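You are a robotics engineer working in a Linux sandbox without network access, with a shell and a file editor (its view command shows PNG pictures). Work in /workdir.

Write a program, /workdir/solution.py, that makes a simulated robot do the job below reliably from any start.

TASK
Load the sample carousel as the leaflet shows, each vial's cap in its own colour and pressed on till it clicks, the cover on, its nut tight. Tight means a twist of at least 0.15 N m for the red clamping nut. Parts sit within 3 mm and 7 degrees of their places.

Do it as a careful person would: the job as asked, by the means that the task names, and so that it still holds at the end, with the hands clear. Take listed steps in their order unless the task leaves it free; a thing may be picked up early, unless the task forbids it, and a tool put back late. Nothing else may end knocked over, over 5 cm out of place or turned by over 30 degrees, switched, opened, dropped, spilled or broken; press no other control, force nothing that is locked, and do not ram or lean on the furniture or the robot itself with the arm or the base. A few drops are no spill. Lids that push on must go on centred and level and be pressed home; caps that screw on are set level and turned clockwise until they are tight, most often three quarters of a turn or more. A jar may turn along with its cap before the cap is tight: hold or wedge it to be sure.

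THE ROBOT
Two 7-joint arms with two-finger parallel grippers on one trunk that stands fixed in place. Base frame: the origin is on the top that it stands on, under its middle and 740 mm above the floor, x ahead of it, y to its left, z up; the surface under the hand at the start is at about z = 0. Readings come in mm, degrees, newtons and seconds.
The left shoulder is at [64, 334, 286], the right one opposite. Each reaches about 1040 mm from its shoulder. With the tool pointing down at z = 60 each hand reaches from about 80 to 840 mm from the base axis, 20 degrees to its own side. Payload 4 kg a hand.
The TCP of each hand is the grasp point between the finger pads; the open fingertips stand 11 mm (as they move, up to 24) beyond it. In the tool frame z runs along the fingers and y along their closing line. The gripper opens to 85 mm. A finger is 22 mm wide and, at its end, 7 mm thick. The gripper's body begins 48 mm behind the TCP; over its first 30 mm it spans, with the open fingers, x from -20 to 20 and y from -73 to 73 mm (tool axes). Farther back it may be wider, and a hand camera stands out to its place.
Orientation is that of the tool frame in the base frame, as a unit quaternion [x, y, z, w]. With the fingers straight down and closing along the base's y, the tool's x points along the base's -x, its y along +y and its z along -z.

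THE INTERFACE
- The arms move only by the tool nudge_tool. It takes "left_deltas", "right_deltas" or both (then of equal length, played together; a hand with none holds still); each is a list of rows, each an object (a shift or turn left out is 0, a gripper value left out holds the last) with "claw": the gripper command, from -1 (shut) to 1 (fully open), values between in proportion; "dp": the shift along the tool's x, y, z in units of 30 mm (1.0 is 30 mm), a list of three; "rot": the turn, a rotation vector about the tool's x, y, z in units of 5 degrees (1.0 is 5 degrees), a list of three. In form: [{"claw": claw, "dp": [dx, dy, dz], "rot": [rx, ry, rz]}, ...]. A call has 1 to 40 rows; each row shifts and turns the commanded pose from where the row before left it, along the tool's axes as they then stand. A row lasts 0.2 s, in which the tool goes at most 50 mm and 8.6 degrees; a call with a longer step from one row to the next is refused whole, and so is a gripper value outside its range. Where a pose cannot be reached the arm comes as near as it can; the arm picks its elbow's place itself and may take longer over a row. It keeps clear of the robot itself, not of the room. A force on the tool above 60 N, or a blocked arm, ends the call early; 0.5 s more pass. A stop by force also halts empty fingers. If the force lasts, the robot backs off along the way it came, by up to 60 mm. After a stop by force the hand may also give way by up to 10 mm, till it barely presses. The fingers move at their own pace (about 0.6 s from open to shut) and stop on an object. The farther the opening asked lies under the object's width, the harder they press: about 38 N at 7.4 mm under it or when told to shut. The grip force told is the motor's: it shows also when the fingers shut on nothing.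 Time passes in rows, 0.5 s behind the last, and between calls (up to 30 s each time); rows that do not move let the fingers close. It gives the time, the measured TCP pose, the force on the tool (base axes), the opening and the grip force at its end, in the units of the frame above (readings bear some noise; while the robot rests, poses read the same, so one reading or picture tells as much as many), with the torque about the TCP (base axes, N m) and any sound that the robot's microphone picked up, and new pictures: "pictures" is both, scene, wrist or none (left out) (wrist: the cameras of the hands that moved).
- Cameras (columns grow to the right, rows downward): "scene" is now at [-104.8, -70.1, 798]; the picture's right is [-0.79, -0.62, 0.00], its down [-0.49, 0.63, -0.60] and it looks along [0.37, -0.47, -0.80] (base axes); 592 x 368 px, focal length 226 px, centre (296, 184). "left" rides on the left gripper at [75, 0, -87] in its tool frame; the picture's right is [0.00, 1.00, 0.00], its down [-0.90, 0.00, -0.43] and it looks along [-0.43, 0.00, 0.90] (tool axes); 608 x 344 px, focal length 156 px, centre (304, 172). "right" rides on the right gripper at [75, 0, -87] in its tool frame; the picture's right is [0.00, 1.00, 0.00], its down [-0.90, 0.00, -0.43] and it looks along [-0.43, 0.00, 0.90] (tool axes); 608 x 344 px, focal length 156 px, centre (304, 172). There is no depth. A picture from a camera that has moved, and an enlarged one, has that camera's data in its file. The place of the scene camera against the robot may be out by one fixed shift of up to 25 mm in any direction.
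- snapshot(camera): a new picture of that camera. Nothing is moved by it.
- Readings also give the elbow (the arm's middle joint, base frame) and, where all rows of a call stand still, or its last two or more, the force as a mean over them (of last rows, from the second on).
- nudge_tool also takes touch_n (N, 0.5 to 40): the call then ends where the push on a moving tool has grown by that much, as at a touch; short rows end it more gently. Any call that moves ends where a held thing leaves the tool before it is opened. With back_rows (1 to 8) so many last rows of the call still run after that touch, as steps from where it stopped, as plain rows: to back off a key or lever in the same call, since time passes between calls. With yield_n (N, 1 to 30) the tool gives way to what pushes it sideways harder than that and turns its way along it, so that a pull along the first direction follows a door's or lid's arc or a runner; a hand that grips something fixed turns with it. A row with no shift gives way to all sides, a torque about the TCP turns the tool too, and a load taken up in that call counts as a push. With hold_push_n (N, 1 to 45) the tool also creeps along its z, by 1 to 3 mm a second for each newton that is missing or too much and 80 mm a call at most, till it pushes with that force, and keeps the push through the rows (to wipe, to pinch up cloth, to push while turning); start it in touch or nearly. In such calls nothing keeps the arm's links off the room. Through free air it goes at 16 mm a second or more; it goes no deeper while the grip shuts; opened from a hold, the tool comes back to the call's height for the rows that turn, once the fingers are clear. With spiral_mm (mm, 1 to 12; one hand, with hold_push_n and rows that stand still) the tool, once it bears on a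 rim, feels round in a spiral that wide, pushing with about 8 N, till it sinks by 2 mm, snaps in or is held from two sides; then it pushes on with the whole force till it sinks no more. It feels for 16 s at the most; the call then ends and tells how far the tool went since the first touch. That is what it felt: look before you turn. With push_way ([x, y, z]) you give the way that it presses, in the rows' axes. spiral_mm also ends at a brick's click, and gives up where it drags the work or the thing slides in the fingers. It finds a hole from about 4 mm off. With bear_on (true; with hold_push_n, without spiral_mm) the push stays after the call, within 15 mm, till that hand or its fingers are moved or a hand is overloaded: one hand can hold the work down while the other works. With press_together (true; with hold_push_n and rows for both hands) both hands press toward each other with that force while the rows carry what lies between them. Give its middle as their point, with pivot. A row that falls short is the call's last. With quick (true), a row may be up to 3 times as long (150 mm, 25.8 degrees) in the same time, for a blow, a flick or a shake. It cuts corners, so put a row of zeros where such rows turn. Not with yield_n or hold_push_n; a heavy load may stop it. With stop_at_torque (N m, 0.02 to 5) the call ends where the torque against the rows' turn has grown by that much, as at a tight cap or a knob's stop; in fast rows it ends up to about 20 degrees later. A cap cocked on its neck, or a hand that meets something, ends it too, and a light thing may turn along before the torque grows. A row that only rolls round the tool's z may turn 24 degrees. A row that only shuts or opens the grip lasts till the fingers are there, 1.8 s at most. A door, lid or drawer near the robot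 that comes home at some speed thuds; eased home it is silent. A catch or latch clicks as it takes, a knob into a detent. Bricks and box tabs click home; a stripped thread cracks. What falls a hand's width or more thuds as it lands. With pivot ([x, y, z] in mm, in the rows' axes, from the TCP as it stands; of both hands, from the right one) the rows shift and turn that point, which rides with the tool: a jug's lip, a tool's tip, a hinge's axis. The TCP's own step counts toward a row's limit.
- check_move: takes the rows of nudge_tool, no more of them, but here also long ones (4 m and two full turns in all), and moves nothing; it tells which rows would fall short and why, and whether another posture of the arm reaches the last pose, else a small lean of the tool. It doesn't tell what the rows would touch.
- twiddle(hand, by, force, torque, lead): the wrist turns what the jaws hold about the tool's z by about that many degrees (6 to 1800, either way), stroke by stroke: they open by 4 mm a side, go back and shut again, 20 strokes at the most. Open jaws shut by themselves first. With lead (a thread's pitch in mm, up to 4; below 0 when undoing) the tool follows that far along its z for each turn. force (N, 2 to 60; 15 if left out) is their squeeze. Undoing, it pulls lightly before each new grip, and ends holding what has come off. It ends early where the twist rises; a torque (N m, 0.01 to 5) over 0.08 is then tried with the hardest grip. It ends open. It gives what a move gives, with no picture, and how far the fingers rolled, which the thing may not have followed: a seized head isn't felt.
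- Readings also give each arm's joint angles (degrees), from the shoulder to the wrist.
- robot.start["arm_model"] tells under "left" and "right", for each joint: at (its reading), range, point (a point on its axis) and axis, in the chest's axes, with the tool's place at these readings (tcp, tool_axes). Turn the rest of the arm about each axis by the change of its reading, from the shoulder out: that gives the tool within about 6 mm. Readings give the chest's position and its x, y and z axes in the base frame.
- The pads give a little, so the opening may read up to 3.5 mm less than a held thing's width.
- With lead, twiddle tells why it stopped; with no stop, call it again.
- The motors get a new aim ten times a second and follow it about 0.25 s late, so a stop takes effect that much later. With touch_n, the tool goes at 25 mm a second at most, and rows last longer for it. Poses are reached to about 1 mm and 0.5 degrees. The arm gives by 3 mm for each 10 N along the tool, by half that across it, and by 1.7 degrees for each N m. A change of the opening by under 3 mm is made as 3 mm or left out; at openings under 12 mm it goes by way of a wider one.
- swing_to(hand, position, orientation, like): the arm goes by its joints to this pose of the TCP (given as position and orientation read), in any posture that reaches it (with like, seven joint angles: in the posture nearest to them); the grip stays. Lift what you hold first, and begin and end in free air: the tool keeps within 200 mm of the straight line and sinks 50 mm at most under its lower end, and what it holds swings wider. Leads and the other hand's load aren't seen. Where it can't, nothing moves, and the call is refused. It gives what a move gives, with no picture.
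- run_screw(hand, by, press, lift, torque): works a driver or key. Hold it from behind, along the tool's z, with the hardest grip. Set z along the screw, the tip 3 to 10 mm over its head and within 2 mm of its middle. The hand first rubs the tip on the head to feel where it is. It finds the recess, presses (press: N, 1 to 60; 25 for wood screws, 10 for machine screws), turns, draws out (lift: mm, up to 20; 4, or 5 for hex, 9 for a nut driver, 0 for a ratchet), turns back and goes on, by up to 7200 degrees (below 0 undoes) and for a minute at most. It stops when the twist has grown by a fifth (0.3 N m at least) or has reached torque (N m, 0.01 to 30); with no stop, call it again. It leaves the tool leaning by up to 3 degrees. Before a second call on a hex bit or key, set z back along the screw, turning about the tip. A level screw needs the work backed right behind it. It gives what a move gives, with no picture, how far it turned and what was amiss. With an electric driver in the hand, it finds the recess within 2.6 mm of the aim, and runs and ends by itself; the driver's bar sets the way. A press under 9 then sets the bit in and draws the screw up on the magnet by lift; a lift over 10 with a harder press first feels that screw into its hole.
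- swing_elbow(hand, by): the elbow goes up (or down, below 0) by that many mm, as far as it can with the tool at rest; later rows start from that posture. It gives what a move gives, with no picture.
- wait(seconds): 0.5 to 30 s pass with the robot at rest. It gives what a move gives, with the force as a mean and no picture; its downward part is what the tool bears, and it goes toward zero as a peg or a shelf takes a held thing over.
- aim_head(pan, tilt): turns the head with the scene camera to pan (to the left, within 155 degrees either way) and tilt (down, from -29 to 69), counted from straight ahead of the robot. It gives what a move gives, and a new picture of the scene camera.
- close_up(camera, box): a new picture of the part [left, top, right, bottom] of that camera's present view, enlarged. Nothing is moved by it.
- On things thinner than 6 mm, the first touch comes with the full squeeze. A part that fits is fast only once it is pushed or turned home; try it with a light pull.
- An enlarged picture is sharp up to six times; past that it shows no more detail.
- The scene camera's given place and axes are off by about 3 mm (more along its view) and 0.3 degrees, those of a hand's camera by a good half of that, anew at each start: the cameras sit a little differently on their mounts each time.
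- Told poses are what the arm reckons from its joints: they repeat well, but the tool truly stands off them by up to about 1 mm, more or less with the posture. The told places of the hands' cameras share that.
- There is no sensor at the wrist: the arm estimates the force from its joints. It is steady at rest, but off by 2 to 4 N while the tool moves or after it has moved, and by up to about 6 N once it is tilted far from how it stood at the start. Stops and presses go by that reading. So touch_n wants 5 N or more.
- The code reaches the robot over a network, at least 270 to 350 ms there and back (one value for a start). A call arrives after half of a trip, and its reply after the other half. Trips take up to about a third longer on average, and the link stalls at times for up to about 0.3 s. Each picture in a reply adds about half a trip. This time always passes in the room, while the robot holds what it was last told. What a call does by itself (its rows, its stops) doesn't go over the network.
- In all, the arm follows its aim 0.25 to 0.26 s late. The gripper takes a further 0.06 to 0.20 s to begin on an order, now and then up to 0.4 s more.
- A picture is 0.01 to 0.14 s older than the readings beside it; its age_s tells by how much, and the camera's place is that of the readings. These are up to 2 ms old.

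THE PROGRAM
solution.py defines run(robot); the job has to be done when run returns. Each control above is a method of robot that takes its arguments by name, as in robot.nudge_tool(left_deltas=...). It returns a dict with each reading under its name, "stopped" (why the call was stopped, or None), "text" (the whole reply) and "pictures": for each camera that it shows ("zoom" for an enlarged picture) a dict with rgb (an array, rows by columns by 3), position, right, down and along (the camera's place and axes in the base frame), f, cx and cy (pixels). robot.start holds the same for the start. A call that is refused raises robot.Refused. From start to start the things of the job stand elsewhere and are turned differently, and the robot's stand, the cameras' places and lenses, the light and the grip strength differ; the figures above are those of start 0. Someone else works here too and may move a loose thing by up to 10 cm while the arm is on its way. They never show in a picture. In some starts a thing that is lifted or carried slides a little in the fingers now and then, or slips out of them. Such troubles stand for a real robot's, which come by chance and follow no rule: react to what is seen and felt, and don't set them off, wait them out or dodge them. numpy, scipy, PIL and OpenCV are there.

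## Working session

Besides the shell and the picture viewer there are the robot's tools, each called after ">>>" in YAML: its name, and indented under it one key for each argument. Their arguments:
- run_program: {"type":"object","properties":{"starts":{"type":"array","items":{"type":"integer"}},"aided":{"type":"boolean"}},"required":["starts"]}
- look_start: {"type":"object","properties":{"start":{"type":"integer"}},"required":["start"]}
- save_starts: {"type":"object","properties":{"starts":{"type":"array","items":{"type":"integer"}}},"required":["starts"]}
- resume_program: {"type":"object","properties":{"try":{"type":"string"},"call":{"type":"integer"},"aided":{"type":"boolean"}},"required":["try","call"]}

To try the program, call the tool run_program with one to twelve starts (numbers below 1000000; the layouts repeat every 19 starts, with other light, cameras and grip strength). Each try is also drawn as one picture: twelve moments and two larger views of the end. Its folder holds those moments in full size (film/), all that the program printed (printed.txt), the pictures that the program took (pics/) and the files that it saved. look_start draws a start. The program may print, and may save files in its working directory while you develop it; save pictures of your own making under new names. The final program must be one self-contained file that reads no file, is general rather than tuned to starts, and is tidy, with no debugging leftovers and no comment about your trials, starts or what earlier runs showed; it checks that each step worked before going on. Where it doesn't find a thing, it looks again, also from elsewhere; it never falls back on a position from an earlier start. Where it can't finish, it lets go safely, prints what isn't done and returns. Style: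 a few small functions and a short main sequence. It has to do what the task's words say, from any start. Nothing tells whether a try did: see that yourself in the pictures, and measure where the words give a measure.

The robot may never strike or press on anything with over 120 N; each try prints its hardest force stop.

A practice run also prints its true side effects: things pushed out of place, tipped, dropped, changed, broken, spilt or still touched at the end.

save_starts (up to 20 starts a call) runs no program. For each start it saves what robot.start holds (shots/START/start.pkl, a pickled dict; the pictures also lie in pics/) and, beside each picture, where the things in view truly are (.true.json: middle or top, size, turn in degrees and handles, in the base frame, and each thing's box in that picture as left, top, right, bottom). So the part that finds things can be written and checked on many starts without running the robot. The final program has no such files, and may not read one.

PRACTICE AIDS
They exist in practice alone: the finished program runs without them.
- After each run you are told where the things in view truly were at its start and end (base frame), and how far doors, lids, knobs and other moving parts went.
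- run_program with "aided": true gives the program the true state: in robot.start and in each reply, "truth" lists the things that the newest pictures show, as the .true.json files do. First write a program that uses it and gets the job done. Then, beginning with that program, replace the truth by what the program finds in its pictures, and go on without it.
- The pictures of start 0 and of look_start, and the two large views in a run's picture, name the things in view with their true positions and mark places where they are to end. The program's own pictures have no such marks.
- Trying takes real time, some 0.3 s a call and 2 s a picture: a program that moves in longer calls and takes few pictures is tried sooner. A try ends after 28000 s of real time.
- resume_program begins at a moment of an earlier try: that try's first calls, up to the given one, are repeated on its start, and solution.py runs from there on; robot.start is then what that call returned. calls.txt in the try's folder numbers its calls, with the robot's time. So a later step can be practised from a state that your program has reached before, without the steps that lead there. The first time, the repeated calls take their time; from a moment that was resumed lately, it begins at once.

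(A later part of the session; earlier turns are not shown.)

View /workdir/pics/m.png

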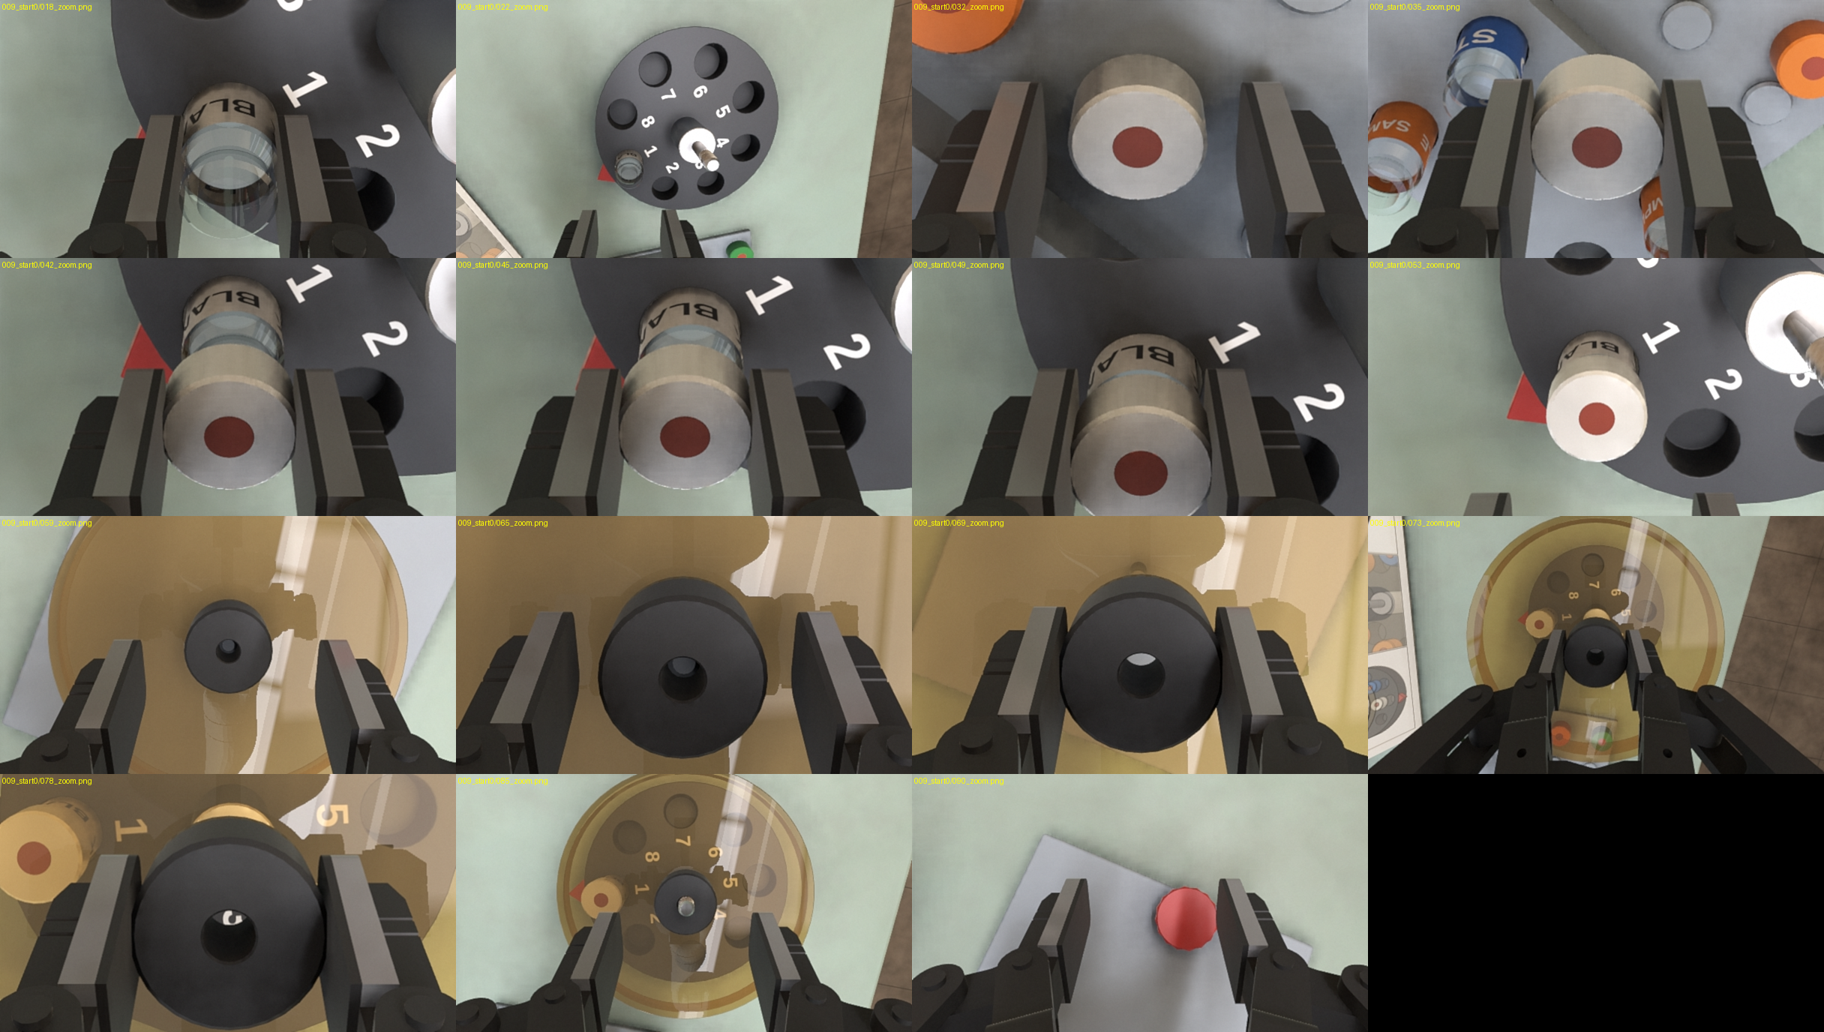

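```bash
cd /workdir; ls; echo ------; cat dev/base.py; echo ------; cat dev/tools.py; echo -----; cat dev/fitcar.py; echo -----; cat solution.py | tail -80
```

```text
__pycache__
dev
pics
runs
shots
solution.py
start0
------
import numpy as np, cv2, pickle
from scipy.spatial.transform import Rotation as Rot

def unit(v):
    v=np.asarray(v,float); return v/np.linalg.norm(v)

def down_frame(yaw, lean=0.0):
    """fingers down; yaw 0: tool x along -x. lean>0 tips the fingers toward -tool x (away from the camera)"""
    R=Rot.from_euler('z',yaw,degrees=True).as_matrix()@np.diag([-1.,1,-1])
    return R@Rot.from_euler('y',-lean,degrees=True).as_matrix()

class Arm:
    def __init__(s,robot,side='right'):
        s.r=robot; s.side=side; s.last=robot.start
    @property
    def p(s): return np.array(s.last[s.side+'_position'],float)
    @property
    def R(s): return Rot.from_quat(s.last[s.side+'_orientation']).as_matrix()
    def rows(s,p,R,step=40,claw=None,turn=8):
        p0,R0=s.p,s.R
        rv=Rot.from_matrix(R0.T@R).as_rotvec()
        n=max(1,int(np.ceil(np.linalg.norm(p-p0)/step)),int(np.ceil(np.degrees(np.linalg.norm(rv))/turn)))
        out=[]
        for i in range(n):
            Ri=R0@Rot.from_rotvec(rv*i/n).as_matrix()
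            row={'dp':(Ri.T@(p-p0)/n/30).tolist(),'rot':(np.degrees(rv)/n/5).tolist()}
            if claw is not None: row['claw']=claw
            out.append(row)
        return out
    def go(s,p,R=None,step=40,claw=None,**kw):
        R=s.R if R is None else R
        rows=s.rows(np.array(p,float),R,step,claw)
        s.last=s.r.nudge_tool(**{s.side+'_deltas':rows},**kw)
        print(file=open('log.txt','a'),*('go',np.round(p,1),'->',s.p,'err %.1f deg'%np.degrees(Rot.from_matrix(s.R.T@R).magnitude()),s.last['stopped'],s.last[s.side+'_force'],s.last[s.side+'_joint angles']))
        return s.last

def project(pic,P):
    d=np.asarray(P,float)-pic['position']
    w=d@np.asarray(pic['along'])
    return np.stack([pic['cx']+pic['f']*(d@np.asarray(pic['right']))/w, pic['cy']+pic['f']*(d@np.asarray(pic['down']))/w],-1)

def hand_cam(p,R):
    return dict(position=p+R@[75,0,-87.4],right=R@[0,1,0],down=R@[-.9026,0,-.4305],along=R@[-.4305,0,.9026],f=155.8,cx=304,cy=172)

def zoom(a,P,k,cam=None):
    u,v=project(hand_cam(a.p,a.R),P)
    w,h=608/k,344/k
    l=int(np.clip(u-w/2,0,608-w)); t=int(np.clip(v-h/2,0,344-h))
    return a.r.close_up(camera=a.side,box=[l,t,int(l+w),int(t+h)])
------
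import numpy as np, cv2, json, glob
from PIL import Image
from scipy.optimize import least_squares
from scipy.ndimage import map_coordinates
def load(f):
    f=f.replace('.png','').replace('.json','')
    p=json.load(open(f+'.json'))
    for k in('position','right','down','along'): p[k]=np.array(p[k],float)
    p['rgb']=np.array(Image.open(f+'.png').convert('RGB')); return p
def project(pic,P):
    d=np.asarray(P,float)-pic['position']; w=d@pic['along']
    return np.stack([pic['cx']+pic['f']*(d@pic['right'])/w, pic['cy']+pic['f']*(d@pic['down'])/w],-1)
def ray(pic,u,v): return pic['along']+pic['right']*(u-pic['cx'])/pic['f']+pic['down']*(v-pic['cy'])/pic['f']
def onz(pic,u,v,z):
    d=ray(pic,u,v); return pic['position']+d*(z-pic['position'][2])/d[2]
def circle(c,r,n=60):
    t=np.linspace(0,2*np.pi,n,endpoint=False); return np.asarray(c,float)+r*np.stack([np.cos(t),np.sin(t),0*t],1)
def draw(pic,curves,scale=1,img=None,col=(255,0,255)):
    im=cv2.resize(pic['rgb'],None,fx=scale,fy=scale,interpolation=cv2.INTER_CUBIC) if img is None else img
    for c in curves:
        for u,v in project(pic,c)*scale:
            if abs(u)<1e4 and abs(v)<1e4: cv2.circle(im,(int(u),int(v)),1,col,-1)
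    return im
def save(ims,cols,f='/workdir/pics/m.png'):
    h=max(i.shape[0] for i in ims); w=max(i.shape[1] for i in ims)
    W=np.zeros((h*((len(ims)+cols-1)//cols),w*cols,3),np.uint8)
    for k,i in enumerate(ims):
        if i.ndim==2: i=np.dstack([i]*3)
        W[h*(k//cols):h*(k//cols)+i.shape[0],w*(k%cols):w*(k%cols)+i.shape[1]]=i
    Image.fromarray(W).save(f)
def tri(obs):
    A=np.zeros((3,3));b=np.zeros(3)
    for p,u,v in obs:
        d=ray(p,u,v); d/=np.linalg.norm(d); M=np.eye(3)-np.outer(d,d); A+=M; b+=M@p['position']
    return np.linalg.solve(A,b)
def onaxis(pic,u,v,xy):
    "z and miss distance of the ray against a vertical axis"
    d=ray(pic,u,v); t=(np.array(xy)-pic['position'][:2])@d[:2]/(d[:2]@d[:2]); P=pic['position']+t*d
    return round(P[2],1), round(np.linalg.norm(P[:2]-xy),1)
-----
import sys; sys.path.insert(0,'dev')
from tools import *
from scipy.spatial.transform import Rotation as Rot
def corr(p,cal):
    A=np.stack([p['right'],p['down'],p['along']],1); q=dict(p)
    q['position']=p['position']+A@cal[:3]; B=A@Rot.from_rotvec(np.radians(cal[3:6])).as_matrix()
    q['right'],q['down'],q['along']=B.T; return q
def hits(p,P,T,rng):
    uv=project(p,P); t=project(p,P+0.1*T)-uv; s=np.linalg.norm(t,axis=1)*10; t/=np.linalg.norm(t,axis=1)[:,None]; n=np.stack([t[:,1],-t[:,0]],1)
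    k=np.arange(-rng,rng+.01,.5); S=uv[:,None]+k[None,:,None]*n[:,None]-.5
    g=cv2.GaussianBlur(p['rgb'].astype(np.float32),(0,0),1.0)
    prof=np.stack([map_coordinates(g[...,c],[S[...,1],S[...,0]],order=1,cval=np.nan) for c in range(3)],-1)
    d=np.linalg.norm(np.gradient(prof,axis=1),axis=2); d=np.nan_to_num(d)*np.exp(-.5*(k/rng)**2)
    i=np.clip(d.argmax(1),1,len(k)-2); r=np.arange(len(P)); a,b,c=d[r,i-1],d[r,i],d[r,i+1]
    off=k[i]+.25*(a-c)/np.minimum(a-2*b+c,-1e-6)
    return uv+np.clip(off,-rng,rng)[:,None]*n,n,(b>1.0)&~np.isnan(prof).any((1,2))
def model(x):
    cx,cy,yaw,H,R,RH,rh,zp,rp,zt,rt=x[:11]
    P=[circle([cx,cy,H],R,90)]+[circle([cx+RH*np.cos(yaw+k*np.pi/4),cy+RH*np.sin(yaw+k*np.pi/4),H],rh,24) for k in range(8)]+[circle([cx,cy,zp],rp,30),circle([cx,cy,zt],rt,16)]
    T=[np.roll(c,-1,0)-np.roll(c,1,0) for c in P]; T=np.vstack(T)
    return np.vstack(P),T/np.linalg.norm(T,axis=1)[:,None]
if __name__=='__main__':
    fs=sorted(glob.glob('runs/008_start0/pics/*zoom.png')); V=[load(f) for f in fs[:4]+[f for f in fs if '070' in f or '077' in f]]
    x=np.array([501,-631.2,np.radians(60),26,72,54,12,64,11.5,99,3.5,0,0,0,0,0,0.])
    for rng in (10,8,5,4,3,2,2):
        P,T=model(x); Hs=[hits(corr(p,x[11:]),P,T,rng) for p in V]
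        def res(x):
            P,_=model(x); return np.concatenate([((project(corr(p,x[11:]),P)-h)*n).sum(1)[ok] for p,(h,n,ok) in zip(V,Hs)]+[x[14:]/.17*.3,[(x[4]-72)*50]])
        s=least_squares(res,x,loss='cauchy',f_scale=rng/8); x=s.x
    print(np.round(x,2),np.degrees(x[2]),np.median(abs(s.fun))); print(np.round(np.sqrt(np.diag(np.linalg.inv(s.jac.T@s.jac)))*.3,2))
    cal=x[11:]
    # fingertips: outer/inner top corners in the camera picture
    from base import down_frame
    for f,w,pts in [('046',85.2,[(102,139),(75,139),(507,139)]),('048',50,[(196,114),(173,114),(412,114)]),('050',25.2,[(251,107),(224,107),(358,107)]),('053',0,[(304,107),(280,107),(329,107)])]:
        p=corr(load(f'runs/008_start0/pics/{f}_zoom'),cal); R=down_frame(90); t=np.array([349.1,-400.2,200.9])
        for u,v in pts:
            o=R.T@(p['position']-t); d=R.T@ray(p,u,v); print(f,w,np.round(o+d*(9-o[0])/d[0],1),end=' | ')
        print()
    p=corr(load(f'runs/008_start0/pics/053_zoom'),cal)
    for nm,u,v,xx in [('back tip',257,130,7.5),('back corner',247,141,7.5),('pad top',273,206,11),('back top',238,215,7.5),('outer link pin',135,255,13.5),('link',0,330,13.5),('inner knuckle',206,313,19)]:
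        o=R.T@(p['position']-t); d=R.T@ray(p,u,v); print(nm,np.round(o+d*(xx-o[0])/d[0],1))
    for f,yaw,t,pts in [('038',70,[399.8,-300.7,249.6],[(212,150),(228,185),(250,232),(278,215),(440,110),(432,140),(392,132),(405,75),(350,20),(355,290)]),('042',160,[400.6,-299.5,249.6],[(305,228),(338,210),(290,178),(325,158)])]:
        p=load(f'runs/008_start0/pics/{f}_zoom'); R=down_frame(yaw); o=R.T@(p['position']-t)
        for u,v in pts:
            d=R.T@ray(p,u,v); print(f,(u,v),np.round(o+d*((0-o[1])/d[1] if yaw==70 else (75-o[0])/d[0])),end=' ')
        print()
    p=load('runs/008_start0/pics/038_zoom'); print(np.round(onz(p,510,282,18)),np.round(onz(p,555,55+258,18)), [np.round(onz(p,*q,0)) for q in [(397,328),(207,367)]])
-----

def unit(v):
    v=np.asarray(v,float); return v/np.linalg.norm(v)

def down_frame(yaw, lean=0.0):
    """fingers down; yaw 0: tool x along -x. lean>0 tips the fingers toward -tool x (away from the camera)"""
    R=Rot.from_euler('z',yaw,degrees=True).as_matrix()@np.diag([-1.,1,-1])
    return R@Rot.from_euler('y',-lean,degrees=True).as_matrix()

class Arm:
    def __init__(s,robot,side='right'):
        s.r=robot; s.side=side; s.last=robot.start
    @property
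    def p(s): return np.array(s.last[s.side+'_position'],float)
    @property
    def R(s): return Rot.from_quat(s.last[s.side+'_orientation']).as_matrix()
    def rows(s,p,R,step=40,claw=None,turn=8):
        p0,R0=s.p,s.R
        rv=Rot.from_matrix(R0.T@R).as_rotvec()
        n=max(1,int(np.ceil(np.linalg.norm(p-p0)/step)),int(np.ceil(np.degrees(np.linalg.norm(rv))/turn)))
        out=[]
        for i in range(n):
            Ri=R0@Rot.from_rotvec(rv*i/n).as_matrix()
            row={'dp':(Ri.T@(p-p0)/n/30).tolist(),'rot':(np.degrees(rv)/n/5).tolist()}
            if claw is not None: row['claw']=claw
            out.append(row)
        return out
    def go(s,p,R=None,step=40,claw=None,**kw):
        R=s.R if R is None else R
        rows=s.rows(np.array(p,float),R,step,claw)
        s.last=s.r.nudge_tool(**{s.side+'_deltas':rows},**kw)
        print(file=open('log.txt','a'),*('go',np.round(p,1),'->',s.p,'err %.1f deg'%np.degrees(Rot.from_matrix(s.R.T@R).magnitude()),s.last['stopped'],s.last[s.side+'_force'],s.last[s.side+'_joint angles']))
        return s.last

def project(pic,P):
    d=np.asarray(P,float)-pic['position']
    w=d@np.asarray(pic['along'])
    return np.stack([pic['cx']+pic['f']*(d@np.asarray(pic['right']))/w, pic['cy']+pic['f']*(d@np.asarray(pic['down']))/w],-1)

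def hand_cam(p,R):
    return dict(position=p+R@[75,0,-87.4],right=R@[0,1,0],down=R@[-.9026,0,-.4305],along=R@[-.4305,0,.9026],f=155.8,cx=304,cy=172)

def zoom(a,P,k,cam=None):
    u,v=project(hand_cam(a.p,a.R),P)
    w,h=608/k,344/k
    l=int(np.clip(u-w/2,0,608-w)); t=int(np.clip(v-h/2,0,344-h))
    return a.r.close_up(camera=a.side,box=[l,t,int(l+w),int(t+h)])
def log(*a): print(*a,file=open('log.txt','a'))
def run(robot):
    a=Arm(robot)
    def grip(w,**kw):
        a.last=robot.nudge_tool(right_deltas=[{'claw':w/42.5-1}]*1,**kw); log('grip',w,a.last['right_gripper_width'],a.last['right_finger_force'],a.p,a.last['right_force'])
    def txt(): log('  T',{k:v for k,v in a.last.items() if k not in robot.start and k!='truth' and 'allow' not in k and k!='stopped'}, a.last['right_force'],a.last['right_ft_torque'],a.p)
    def tr(name):
        r=robot.snapshot(camera='right'); log('  TRUE',[(t['centre'],t['tilt'],t['yaw']) for t in r['truth'] if t['name']==name])
    def down(P,R,hs=(25,12,4,0)):
        for h in hs: a.go(np.array(P)+[0,0,h],R,step=10)
    def press(n,rows=8,**kw):
        a.last=robot.nudge_tool(right_deltas=[{}]*rows,hold_push_n=n,**kw); txt()
    C=np.array([501.4,-630.75,24]); ang=np.radians(60.07); H=C+52*np.array([np.cos(ang),np.sin(ang),0])
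    V=np.array([377.,-419,6]); R=down_frame(90,0); a.go(V+[0,0,200],R); grip(34)
    down(V+[0,0,53],R,(50,25,12,0)); grip(14); a.go(V+[0,0,130],R)
    R=down_frame(120,0); a.go([*H[:2],136],R); down([*H[:2],24+53+3],R)
    a.go([*H[:2],45],R,step=4,touch_n=6); txt(); zoom(a,a.p+a.R@[0,0,30],5)
    grip(32); a.go([*H[:2],140],R); zoom(a,C,2.2); tr('white vial')
    K=np.array([374.,-484,6]); R=down_frame(90,0); a.go(K+[0,0,130],R); grip(36); down(K+[0,0,27.5],R); zoom(a,a.p+a.R@[0,0,20],6); grip(16); a.go(K+[0,0,130],R); zoom(a,a.p+a.R@[0,0,20],6)
    R=down_frame(120,0); a.go([*H[:2],136],R); down([*H[:2],55+27.5+3],R); zoom(a,a.p+a.R@[0,0,30],6)
    a.go([*H[:2],60],R,step=3,touch_n=6); txt(); zoom(a,a.p+a.R@[0,0,30],6)
    press(15); press(28); zoom(a,a.p+a.R@[0,0,30],6); tr('white snap cap')
    grip(34); a.go([*H[:2],140],R); zoom(a,H+[0,0,20],6); tr('white snap cap')
    # cover
    U=np.array([700.,-765,6]); az=-34
    for lean,yaw in ((-18,az+180),):
        R=down_frame(yaw,lean); a.go([600,-690,170],down_frame(yaw,0)); grip(48); a.go(U+[0,0,100],R); zoom(a,U+[0,0,30],4)
        G=U+[0,0,20]-R[:,2]*17; down(G,R); zoom(a,a.p+a.R@[0,0,20],5); grip(20); a.go(G+[0,0,110],R,step=20); zoom(a,a.p+a.R@[0,0,20],5); tr('carousel cover')
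    off=G-U
    a.go([*C[:2],125]+off,R); zoom(a,a.p+a.R@[0,0,20],2); down([*C[:2],96]+off,R); zoom(a,a.p+a.R@[0,0,20],6)
    a.go([*C[:2],45]+off,R,step=4,touch_n=6); txt(); tr('carousel cover')
    grip(48); a.go(a.p+[0,0,70],R); zoom(a,C+[0,0,70],3); tr('carousel cover')
    a.go([650,-780,170],down_frame(az+180,-25)); a.go([760,-850,90],down_frame(az+180,-35)); zoom(a,[770,-850,15],3); tr('red clamping nut')
```

```bash
cd /workdir; ls runs; ls runs/009_start0 runs/009_start0/pics | head -80; cat runs/009_start0/calls.txt | tail -30; ls shots/0 shots/0/pics; cat shots/0/pics/000_scene.true.json | head -c 5000
```

```text
002_start5
003_start0
004_start0
005_start0
005_start1
005_start2
005_start3
005_start4
005_start5
005_start6
005_start7
005_start8
005_start9
006_start10
006_start11
006_start12
006_start13
006_start14
006_start15
006_start16
006_start17
006_start18
007_start15
008_start0
009_start0
runs/009_start0:
calls.txt
film
film.png
log.txt
pics
printed.txt
solution.py

runs/009_start0/pics:
000_left.json
000_left.png
000_right.json
000_right.png
000_scene.json
000_scene.png
018_zoom.json
018_zoom.png
022_zoom.json
022_zoom.png
023_right.json
023_right.png
032_zoom.json
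032_zoom.png
035_zoom.json
035_zoom.png
042_zoom.json
042_zoom.png
045_zoom.json
045_zoom.png
049_zoom.json
049_zoom.png
050_right.json
050_right.png
053_zoom.json
053_zoom.png
054_right.json
054_right.png
059_zoom.json
059_zoom.png
065_zoom.json
065_zoom.png
069_zoom.json
069_zoom.png
070_right.json
070_right.png
073_zoom.json
073_zoom.png
078_zoom.json
078_zoom.png
081_right.json
081_right.png
085_zoom.json
085_zoom.png
086_right.json
086_right.png
090_zoom.json
090_zoom.png
091_right.json
091_right.png
46 63.2 s nudge_tool
47 64.6 s nudge_tool
48 66.3 s nudge_tool
49 66.7 s close_up
50 68.5 s nudge_tool
51 69.8 s nudge_tool
52 70.8 s nudge_tool
53 72.0 s nudge_tool
54 72.4 s close_up
55 74.0 s nudge_tool
56 76.2 s nudge_tool
57 76.5 s close_up
58 77.1 s snapshot
59 79.4 s nudge_tool
60 79.7 s close_up
61 81.0 s nudge_tool
62 82.2 s nudge_tool
63 83.3 s nudge_tool
64 84.4 s nudge_tool
65 84.7 s close_up
66 88.3 s nudge_tool
67 88.7 s snapshot
68 90.2 s nudge_tool
69 91.7 s nudge_tool
70 92.0 s close_up
71 92.6 s snapshot
72 95.1 s nudge_tool
73 96.9 s nudge_tool
74 97.3 s close_up
75 97.9 s snapshot
shots/0:
pics
start.pkl

shots/0/pics:
000_left.json
000_left.png
000_left.true.json
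000_right.json
000_right.png
000_right.true.json
000_scene.json
000_scene.png
000_scene.true.json
{"time_s": 0.0, "things": [{"name": "sample carousel", "centre": [504.0, -626.0, 50.0], "size": [144.0, 156.0, 99.0], "yaw": 150.0, "tilt": 0, "foot_top_z": [0.0, 99.0], "box": [256, 133, 287, 159]}, {"name": "white vial", "centre": [377.0, -419.0, 30.0], "size": [22.0, 22.0, 47.0], "yaw": -45.0, "tilt": 0, "foot_top_z": [6.0, 53.0], "box": [258, 180, 264, 188]}, {"name": "blue vial", "centre": [351.0, -285.0, 24.0], "size": [22.0, 22.0, 47.0], "yaw": 137.0, "tilt": 0, "foot_top_z": [0.0, 47.0], "box": [238, 205, 246, 215]}, {"name": "blue vial", "centre": [408.0, -450.0, 30.0], "size": [22.0, 22.0, 47.0], "yaw": -45.0, "tilt": 0, "foot_top_z": [6.0, 53.0], "box": [257, 171, 263, 180]}, {"name": "orange vial", "centre": [346.0, -388.0, 30.0], "size": [22.0, 22.0, 47.0], "yaw": -45.0, "tilt": 0, "foot_top_z": [6.0, 53.0], "box": [258, 188, 264, 196]}, {"name": "green vial", "centre": [472.0, -449.0, 30.0], "size": [22.0, 22.0, 47.0], "yaw": -45.0, "tilt": 0, "foot_top_z": [6.0, 53.0], "box": [247, 165, 253, 173]}, {"name": "orange vial", "centre": [249.0, -393.0, 24.0], "size": [22.0, 22.0, 47.0], "yaw": 33.0, "tilt": 0, "foot_top_z": [0.0, 47.0], "box": [277, 201, 283, 210]}, {"name": "orange vial", "centre": [441.0, -418.0, 30.0], "size": [22.0, 22.0, 47.0], "yaw": -45.0, "tilt": 0, "foot_top_z": [6.0, 53.0], "box": [246, 173, 253, 181]}, {"name": "carousel cover", "centre": [700.0, -765.0, 23.0], "size": [152.0, 152.0, 34.0], "yaw": 123.0, "tilt": 0, "foot_top_z": [6.0, 40.0], "box": [248, 108, 276, 128]}, {"name": "white snap cap", "centre": [374.0, -484.0, 12.0], "size": [25.0, 25.0, 12.0], "yaw": 135.0, "tilt": 0, "foot_top_z": [6.0, 18.0]}, {"name": "blue snap cap", "centre":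 [259.0, -481.0, 6.0], "size": [25.0, 25.0, 12.0], "yaw": -140.0, "tilt": 0, "foot_top_z": [0.0, 12.0], "box": [289, 189, 295, 195]}, {"name": "blue snap cap", "centre": [327.0, -346.0, 6.0], "size": [25.0, 25.0, 12.0], "yaw": -160.0, "tilt": 0, "foot_top_z": [0.0, 12.0], "box": [254, 202, 261, 208]}, {"name": "orange snap cap", "centre": [312.0, -540.0, 6.0], "size": [25.0, 25.0, 12.0], "yaw": 5.0, "tilt": 0, "foot_top_z": [0.0, 12.0]}, {"name": "green snap cap", "centre": [372.0, -553.0, 12.0], "size": [25.0, 25.0, 12.0], "yaw": 90.0, "tilt": 0, "foot_top_z": [6.0, 18.0]}, {"name": "orange snap cap", "centre": [300.0, -443.0, 12.0], "size": [25.0, 25.0, 12.0], "yaw": -23.0, "tilt": 0, "foot_top_z": [6.0, 18.0], "box": [275, 189, 281, 195]}, {"name": "orange snap cap", "centre": [405.0, -515.0, 12.0], "size": [25.0, 25.0, 12.0], "yaw": 135.0, "tilt": 0, "foot_top_z": [6.0, 18.0]}]}
```

View /workdir/runs/009_start0/film.png

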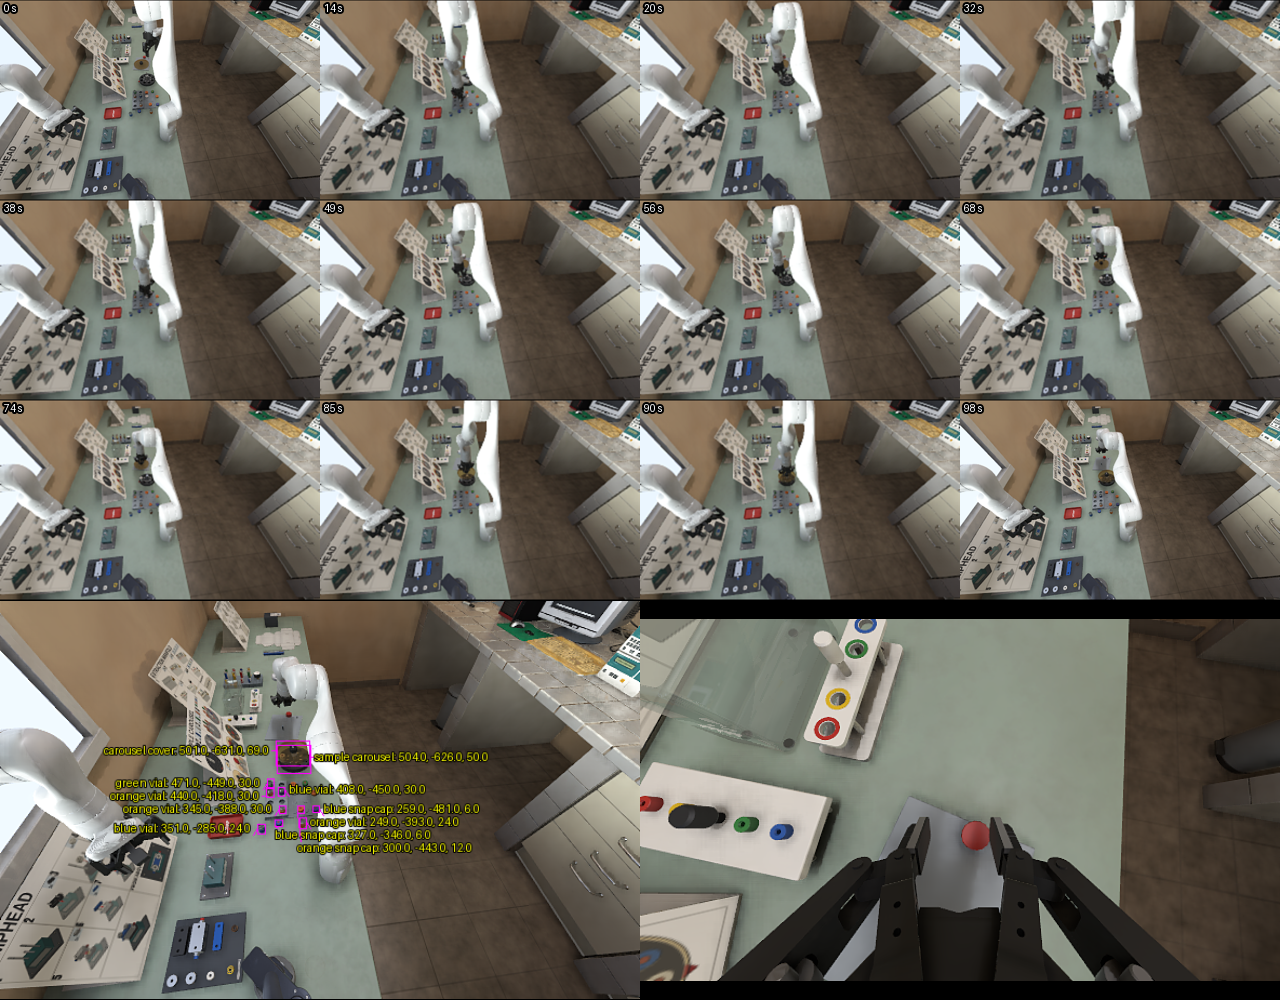

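```bash
cd /workdir; cat dev/mont.py; ls runs/005_start0/pics; python3 dev/mont.py pics/m.png 3 $(ls runs/005_start0/pics/*zoom.png); cat runs/005_start0/solution.py | tail -20; cat runs/009_start0/log.txt | tail -12
```

```text
import sys
from PIL import Image, ImageDraw
out=sys.argv[1]; cols=int(sys.argv[2]); fs=sys.argv[3:]
ims=[Image.open(f).convert('RGB') for f in fs]
w=max(i.width for i in ims); h=max(i.height for i in ims)
W=Image.new('RGB',(w*cols,h*((len(ims)+cols-1)//cols)))
for k,i in enumerate(ims):
    ImageDraw.Draw(i).text((3,3),'/'.join(fs[k].split('/')[-3::2]),fill=(255,255,0))
    W.paste(i,(w*(k%cols),h*(k//cols)))
W.save(out)
000_left.json
000_left.png
000_right.json
000_right.png
000_scene.json
000_scene.png
003_zoom.json
003_zoom.png
006_zoom.json
006_zoom.png
007_right.json
007_right.png
009_zoom.json
009_zoom.png
012_zoom.json
012_zoom.png
014_zoom.json
014_zoom.png
017_zoom.json
017_zoom.png
    u,v=project(hand_cam(a.p,a.R),P)
    w,h=608/k,344/k
    l=int(np.clip(u-w/2,0,608-w)); t=int(np.clip(v-h/2,0,344-h))
    return a.r.close_up(camera=a.side,box=[l,t,int(l+w),int(t+h)])
def run(robot):
    a=Arm(robot)
    T={}
    for t in robot.start['truth']: T.setdefault(t['name'],[]).append(np.array(t['centre']))
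    a.go([430,-600,300],down_frame(45,0))
    a.go([490,-610,260],down_frame(45,65))
    zoom(a,[680,-410,90],2.2)
    def over(c,yaw,lean,P,k):
        R=down_frame(yaw,lean); a.go(np.array(c)-R@[75,0,-87.4],R); return zoom(a,P,k)
    over([380,-450,380],45,-10,[350,-430,0],2)
    a.r.snapshot(camera='right')
    over([350,-520,300],45,0,[350,-450,0],2)
    over([370,-370,300],0,0,[360,-380,0],2)
    over([490,-600,260],0,0,[510,-610,20],3)
    over([590,-690,260],-45,10,[700,-780,10],3)
    print(robot.check_move(right_deltas=[{'dp':[-5,0,0]},{'dp':[-5,0,0]},{'dp':[0,0,3]}]))
go [ 497.  -627.8  144.2] -> [ 496.9 -627.5  144.1] err 0.4 deg None [0.4, -0.7, -0.8] [-41.5, 29.5, -9.6, 104.1, 9.2, 28.9, -7.7]
go [ 497.  -627.8  136.2] -> [ 497.4 -627.9  135.8] err 0.5 deg None [1.1, 0.4, -0.4] [-40.8, 30.4, -9.0, 104.3, 9.9, 28.0, -7.9]
go [ 497.  -627.8  132.2] -> [ 496.7 -627.4  132.4] err 0.1 deg None [-0.7, 0.3, 0.3] [-40.4, 30.6, -8.5, 104.7, 10.0, 27.4, -8.5]
go [ 497.  -627.8   81.2] -> [ 497.3 -628.5   92.8] err 0.2 deg stopped in row 13 (right hand): the force on the tool changed by as much as was asked; the commanded pose now lies on the row's line, as far along as the tool got [0.2, -2.2, 0.8] [-39.0, 34.7, -6.6, 106.8, 10.9, 20.9, -9.5]
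  T {'stopped in row 13 (right hand)': "the force on the tool changed by as much as was asked; the commanded pose now lies on the row's line, as far along as the tool got"} [0.2, -2.2, 0.8] [0.17, 0.16, 0.18] [ 497.3 -628.5   92.8]
  TRUE [([501.0, -631.0, 69.0], 0, 124.0)]
grip 48 48.0 0.1 [ 497.5 -628.2   92.7] [0.3, -1.3, 0.4]
go [ 497.5 -628.2  162.7] -> [ 496.7 -627.7  163.8] err 0.2 deg None [0.4, -0.4, 1.1] [-40.9, 27.7, -9.2, 102.6, 8.6, 32.3, -7.2]
  TRUE [([501.0, -631.0, 69.0], 0, 124.0)]
go [ 650 -780  170] -> [ 650.1 -779.5  169.8] err 0.4 deg None [0.8, 0.6, -0.6] [-42.5, 49.4, -9.2, 61.8, 7.3, 44.1, -0.1]
go [ 760 -850   90] -> [ 760.1 -850.    89.9] err 0.4 deg None [0.0, -1.1, -0.3] [-39.5, 70.1, -8.0, 36.2, 7.2, 39.5, 1.1]
  TRUE []
```

View /workdir/pics/m.png

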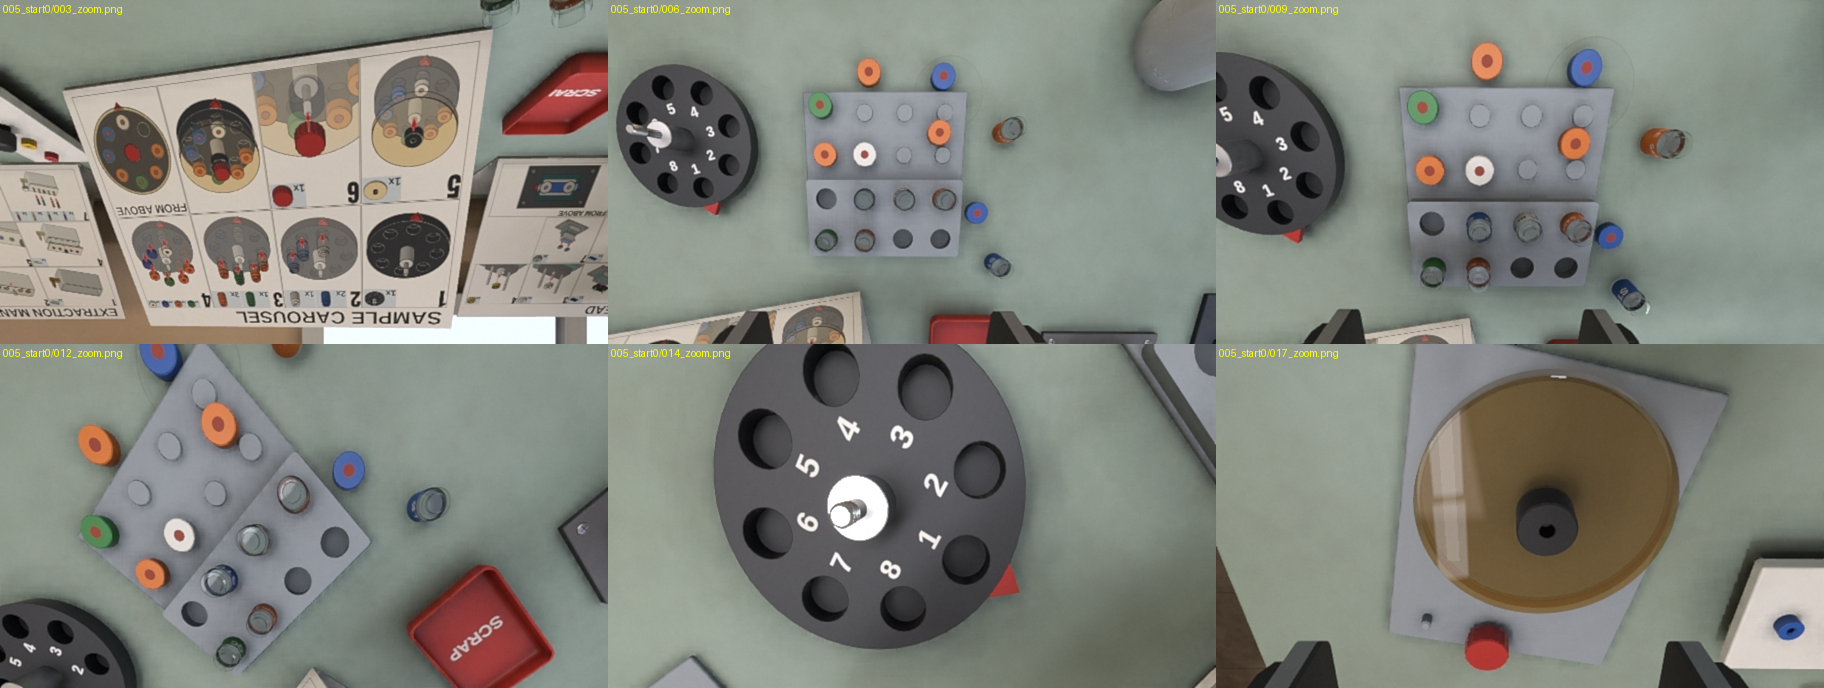

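```bash
cd /workdir; python3 dev/mont.py pics/m.png 3 runs/009_start0/pics/{090,085,078,069,065,073}_zoom.png; cat runs/009_start0/pics/090_zoom.json
```

```text
{"position": [768.9, -857.2, 205.0], "right": [-0.5576, -0.8302, 0.003], "down": [-0.8186, 0.5493, -0.1675], "along": [0.1375, -0.0959, -0.9859], "f": 468.9, "cx": 322.1, "cy": 90.7, "age_s": 0.042}
```

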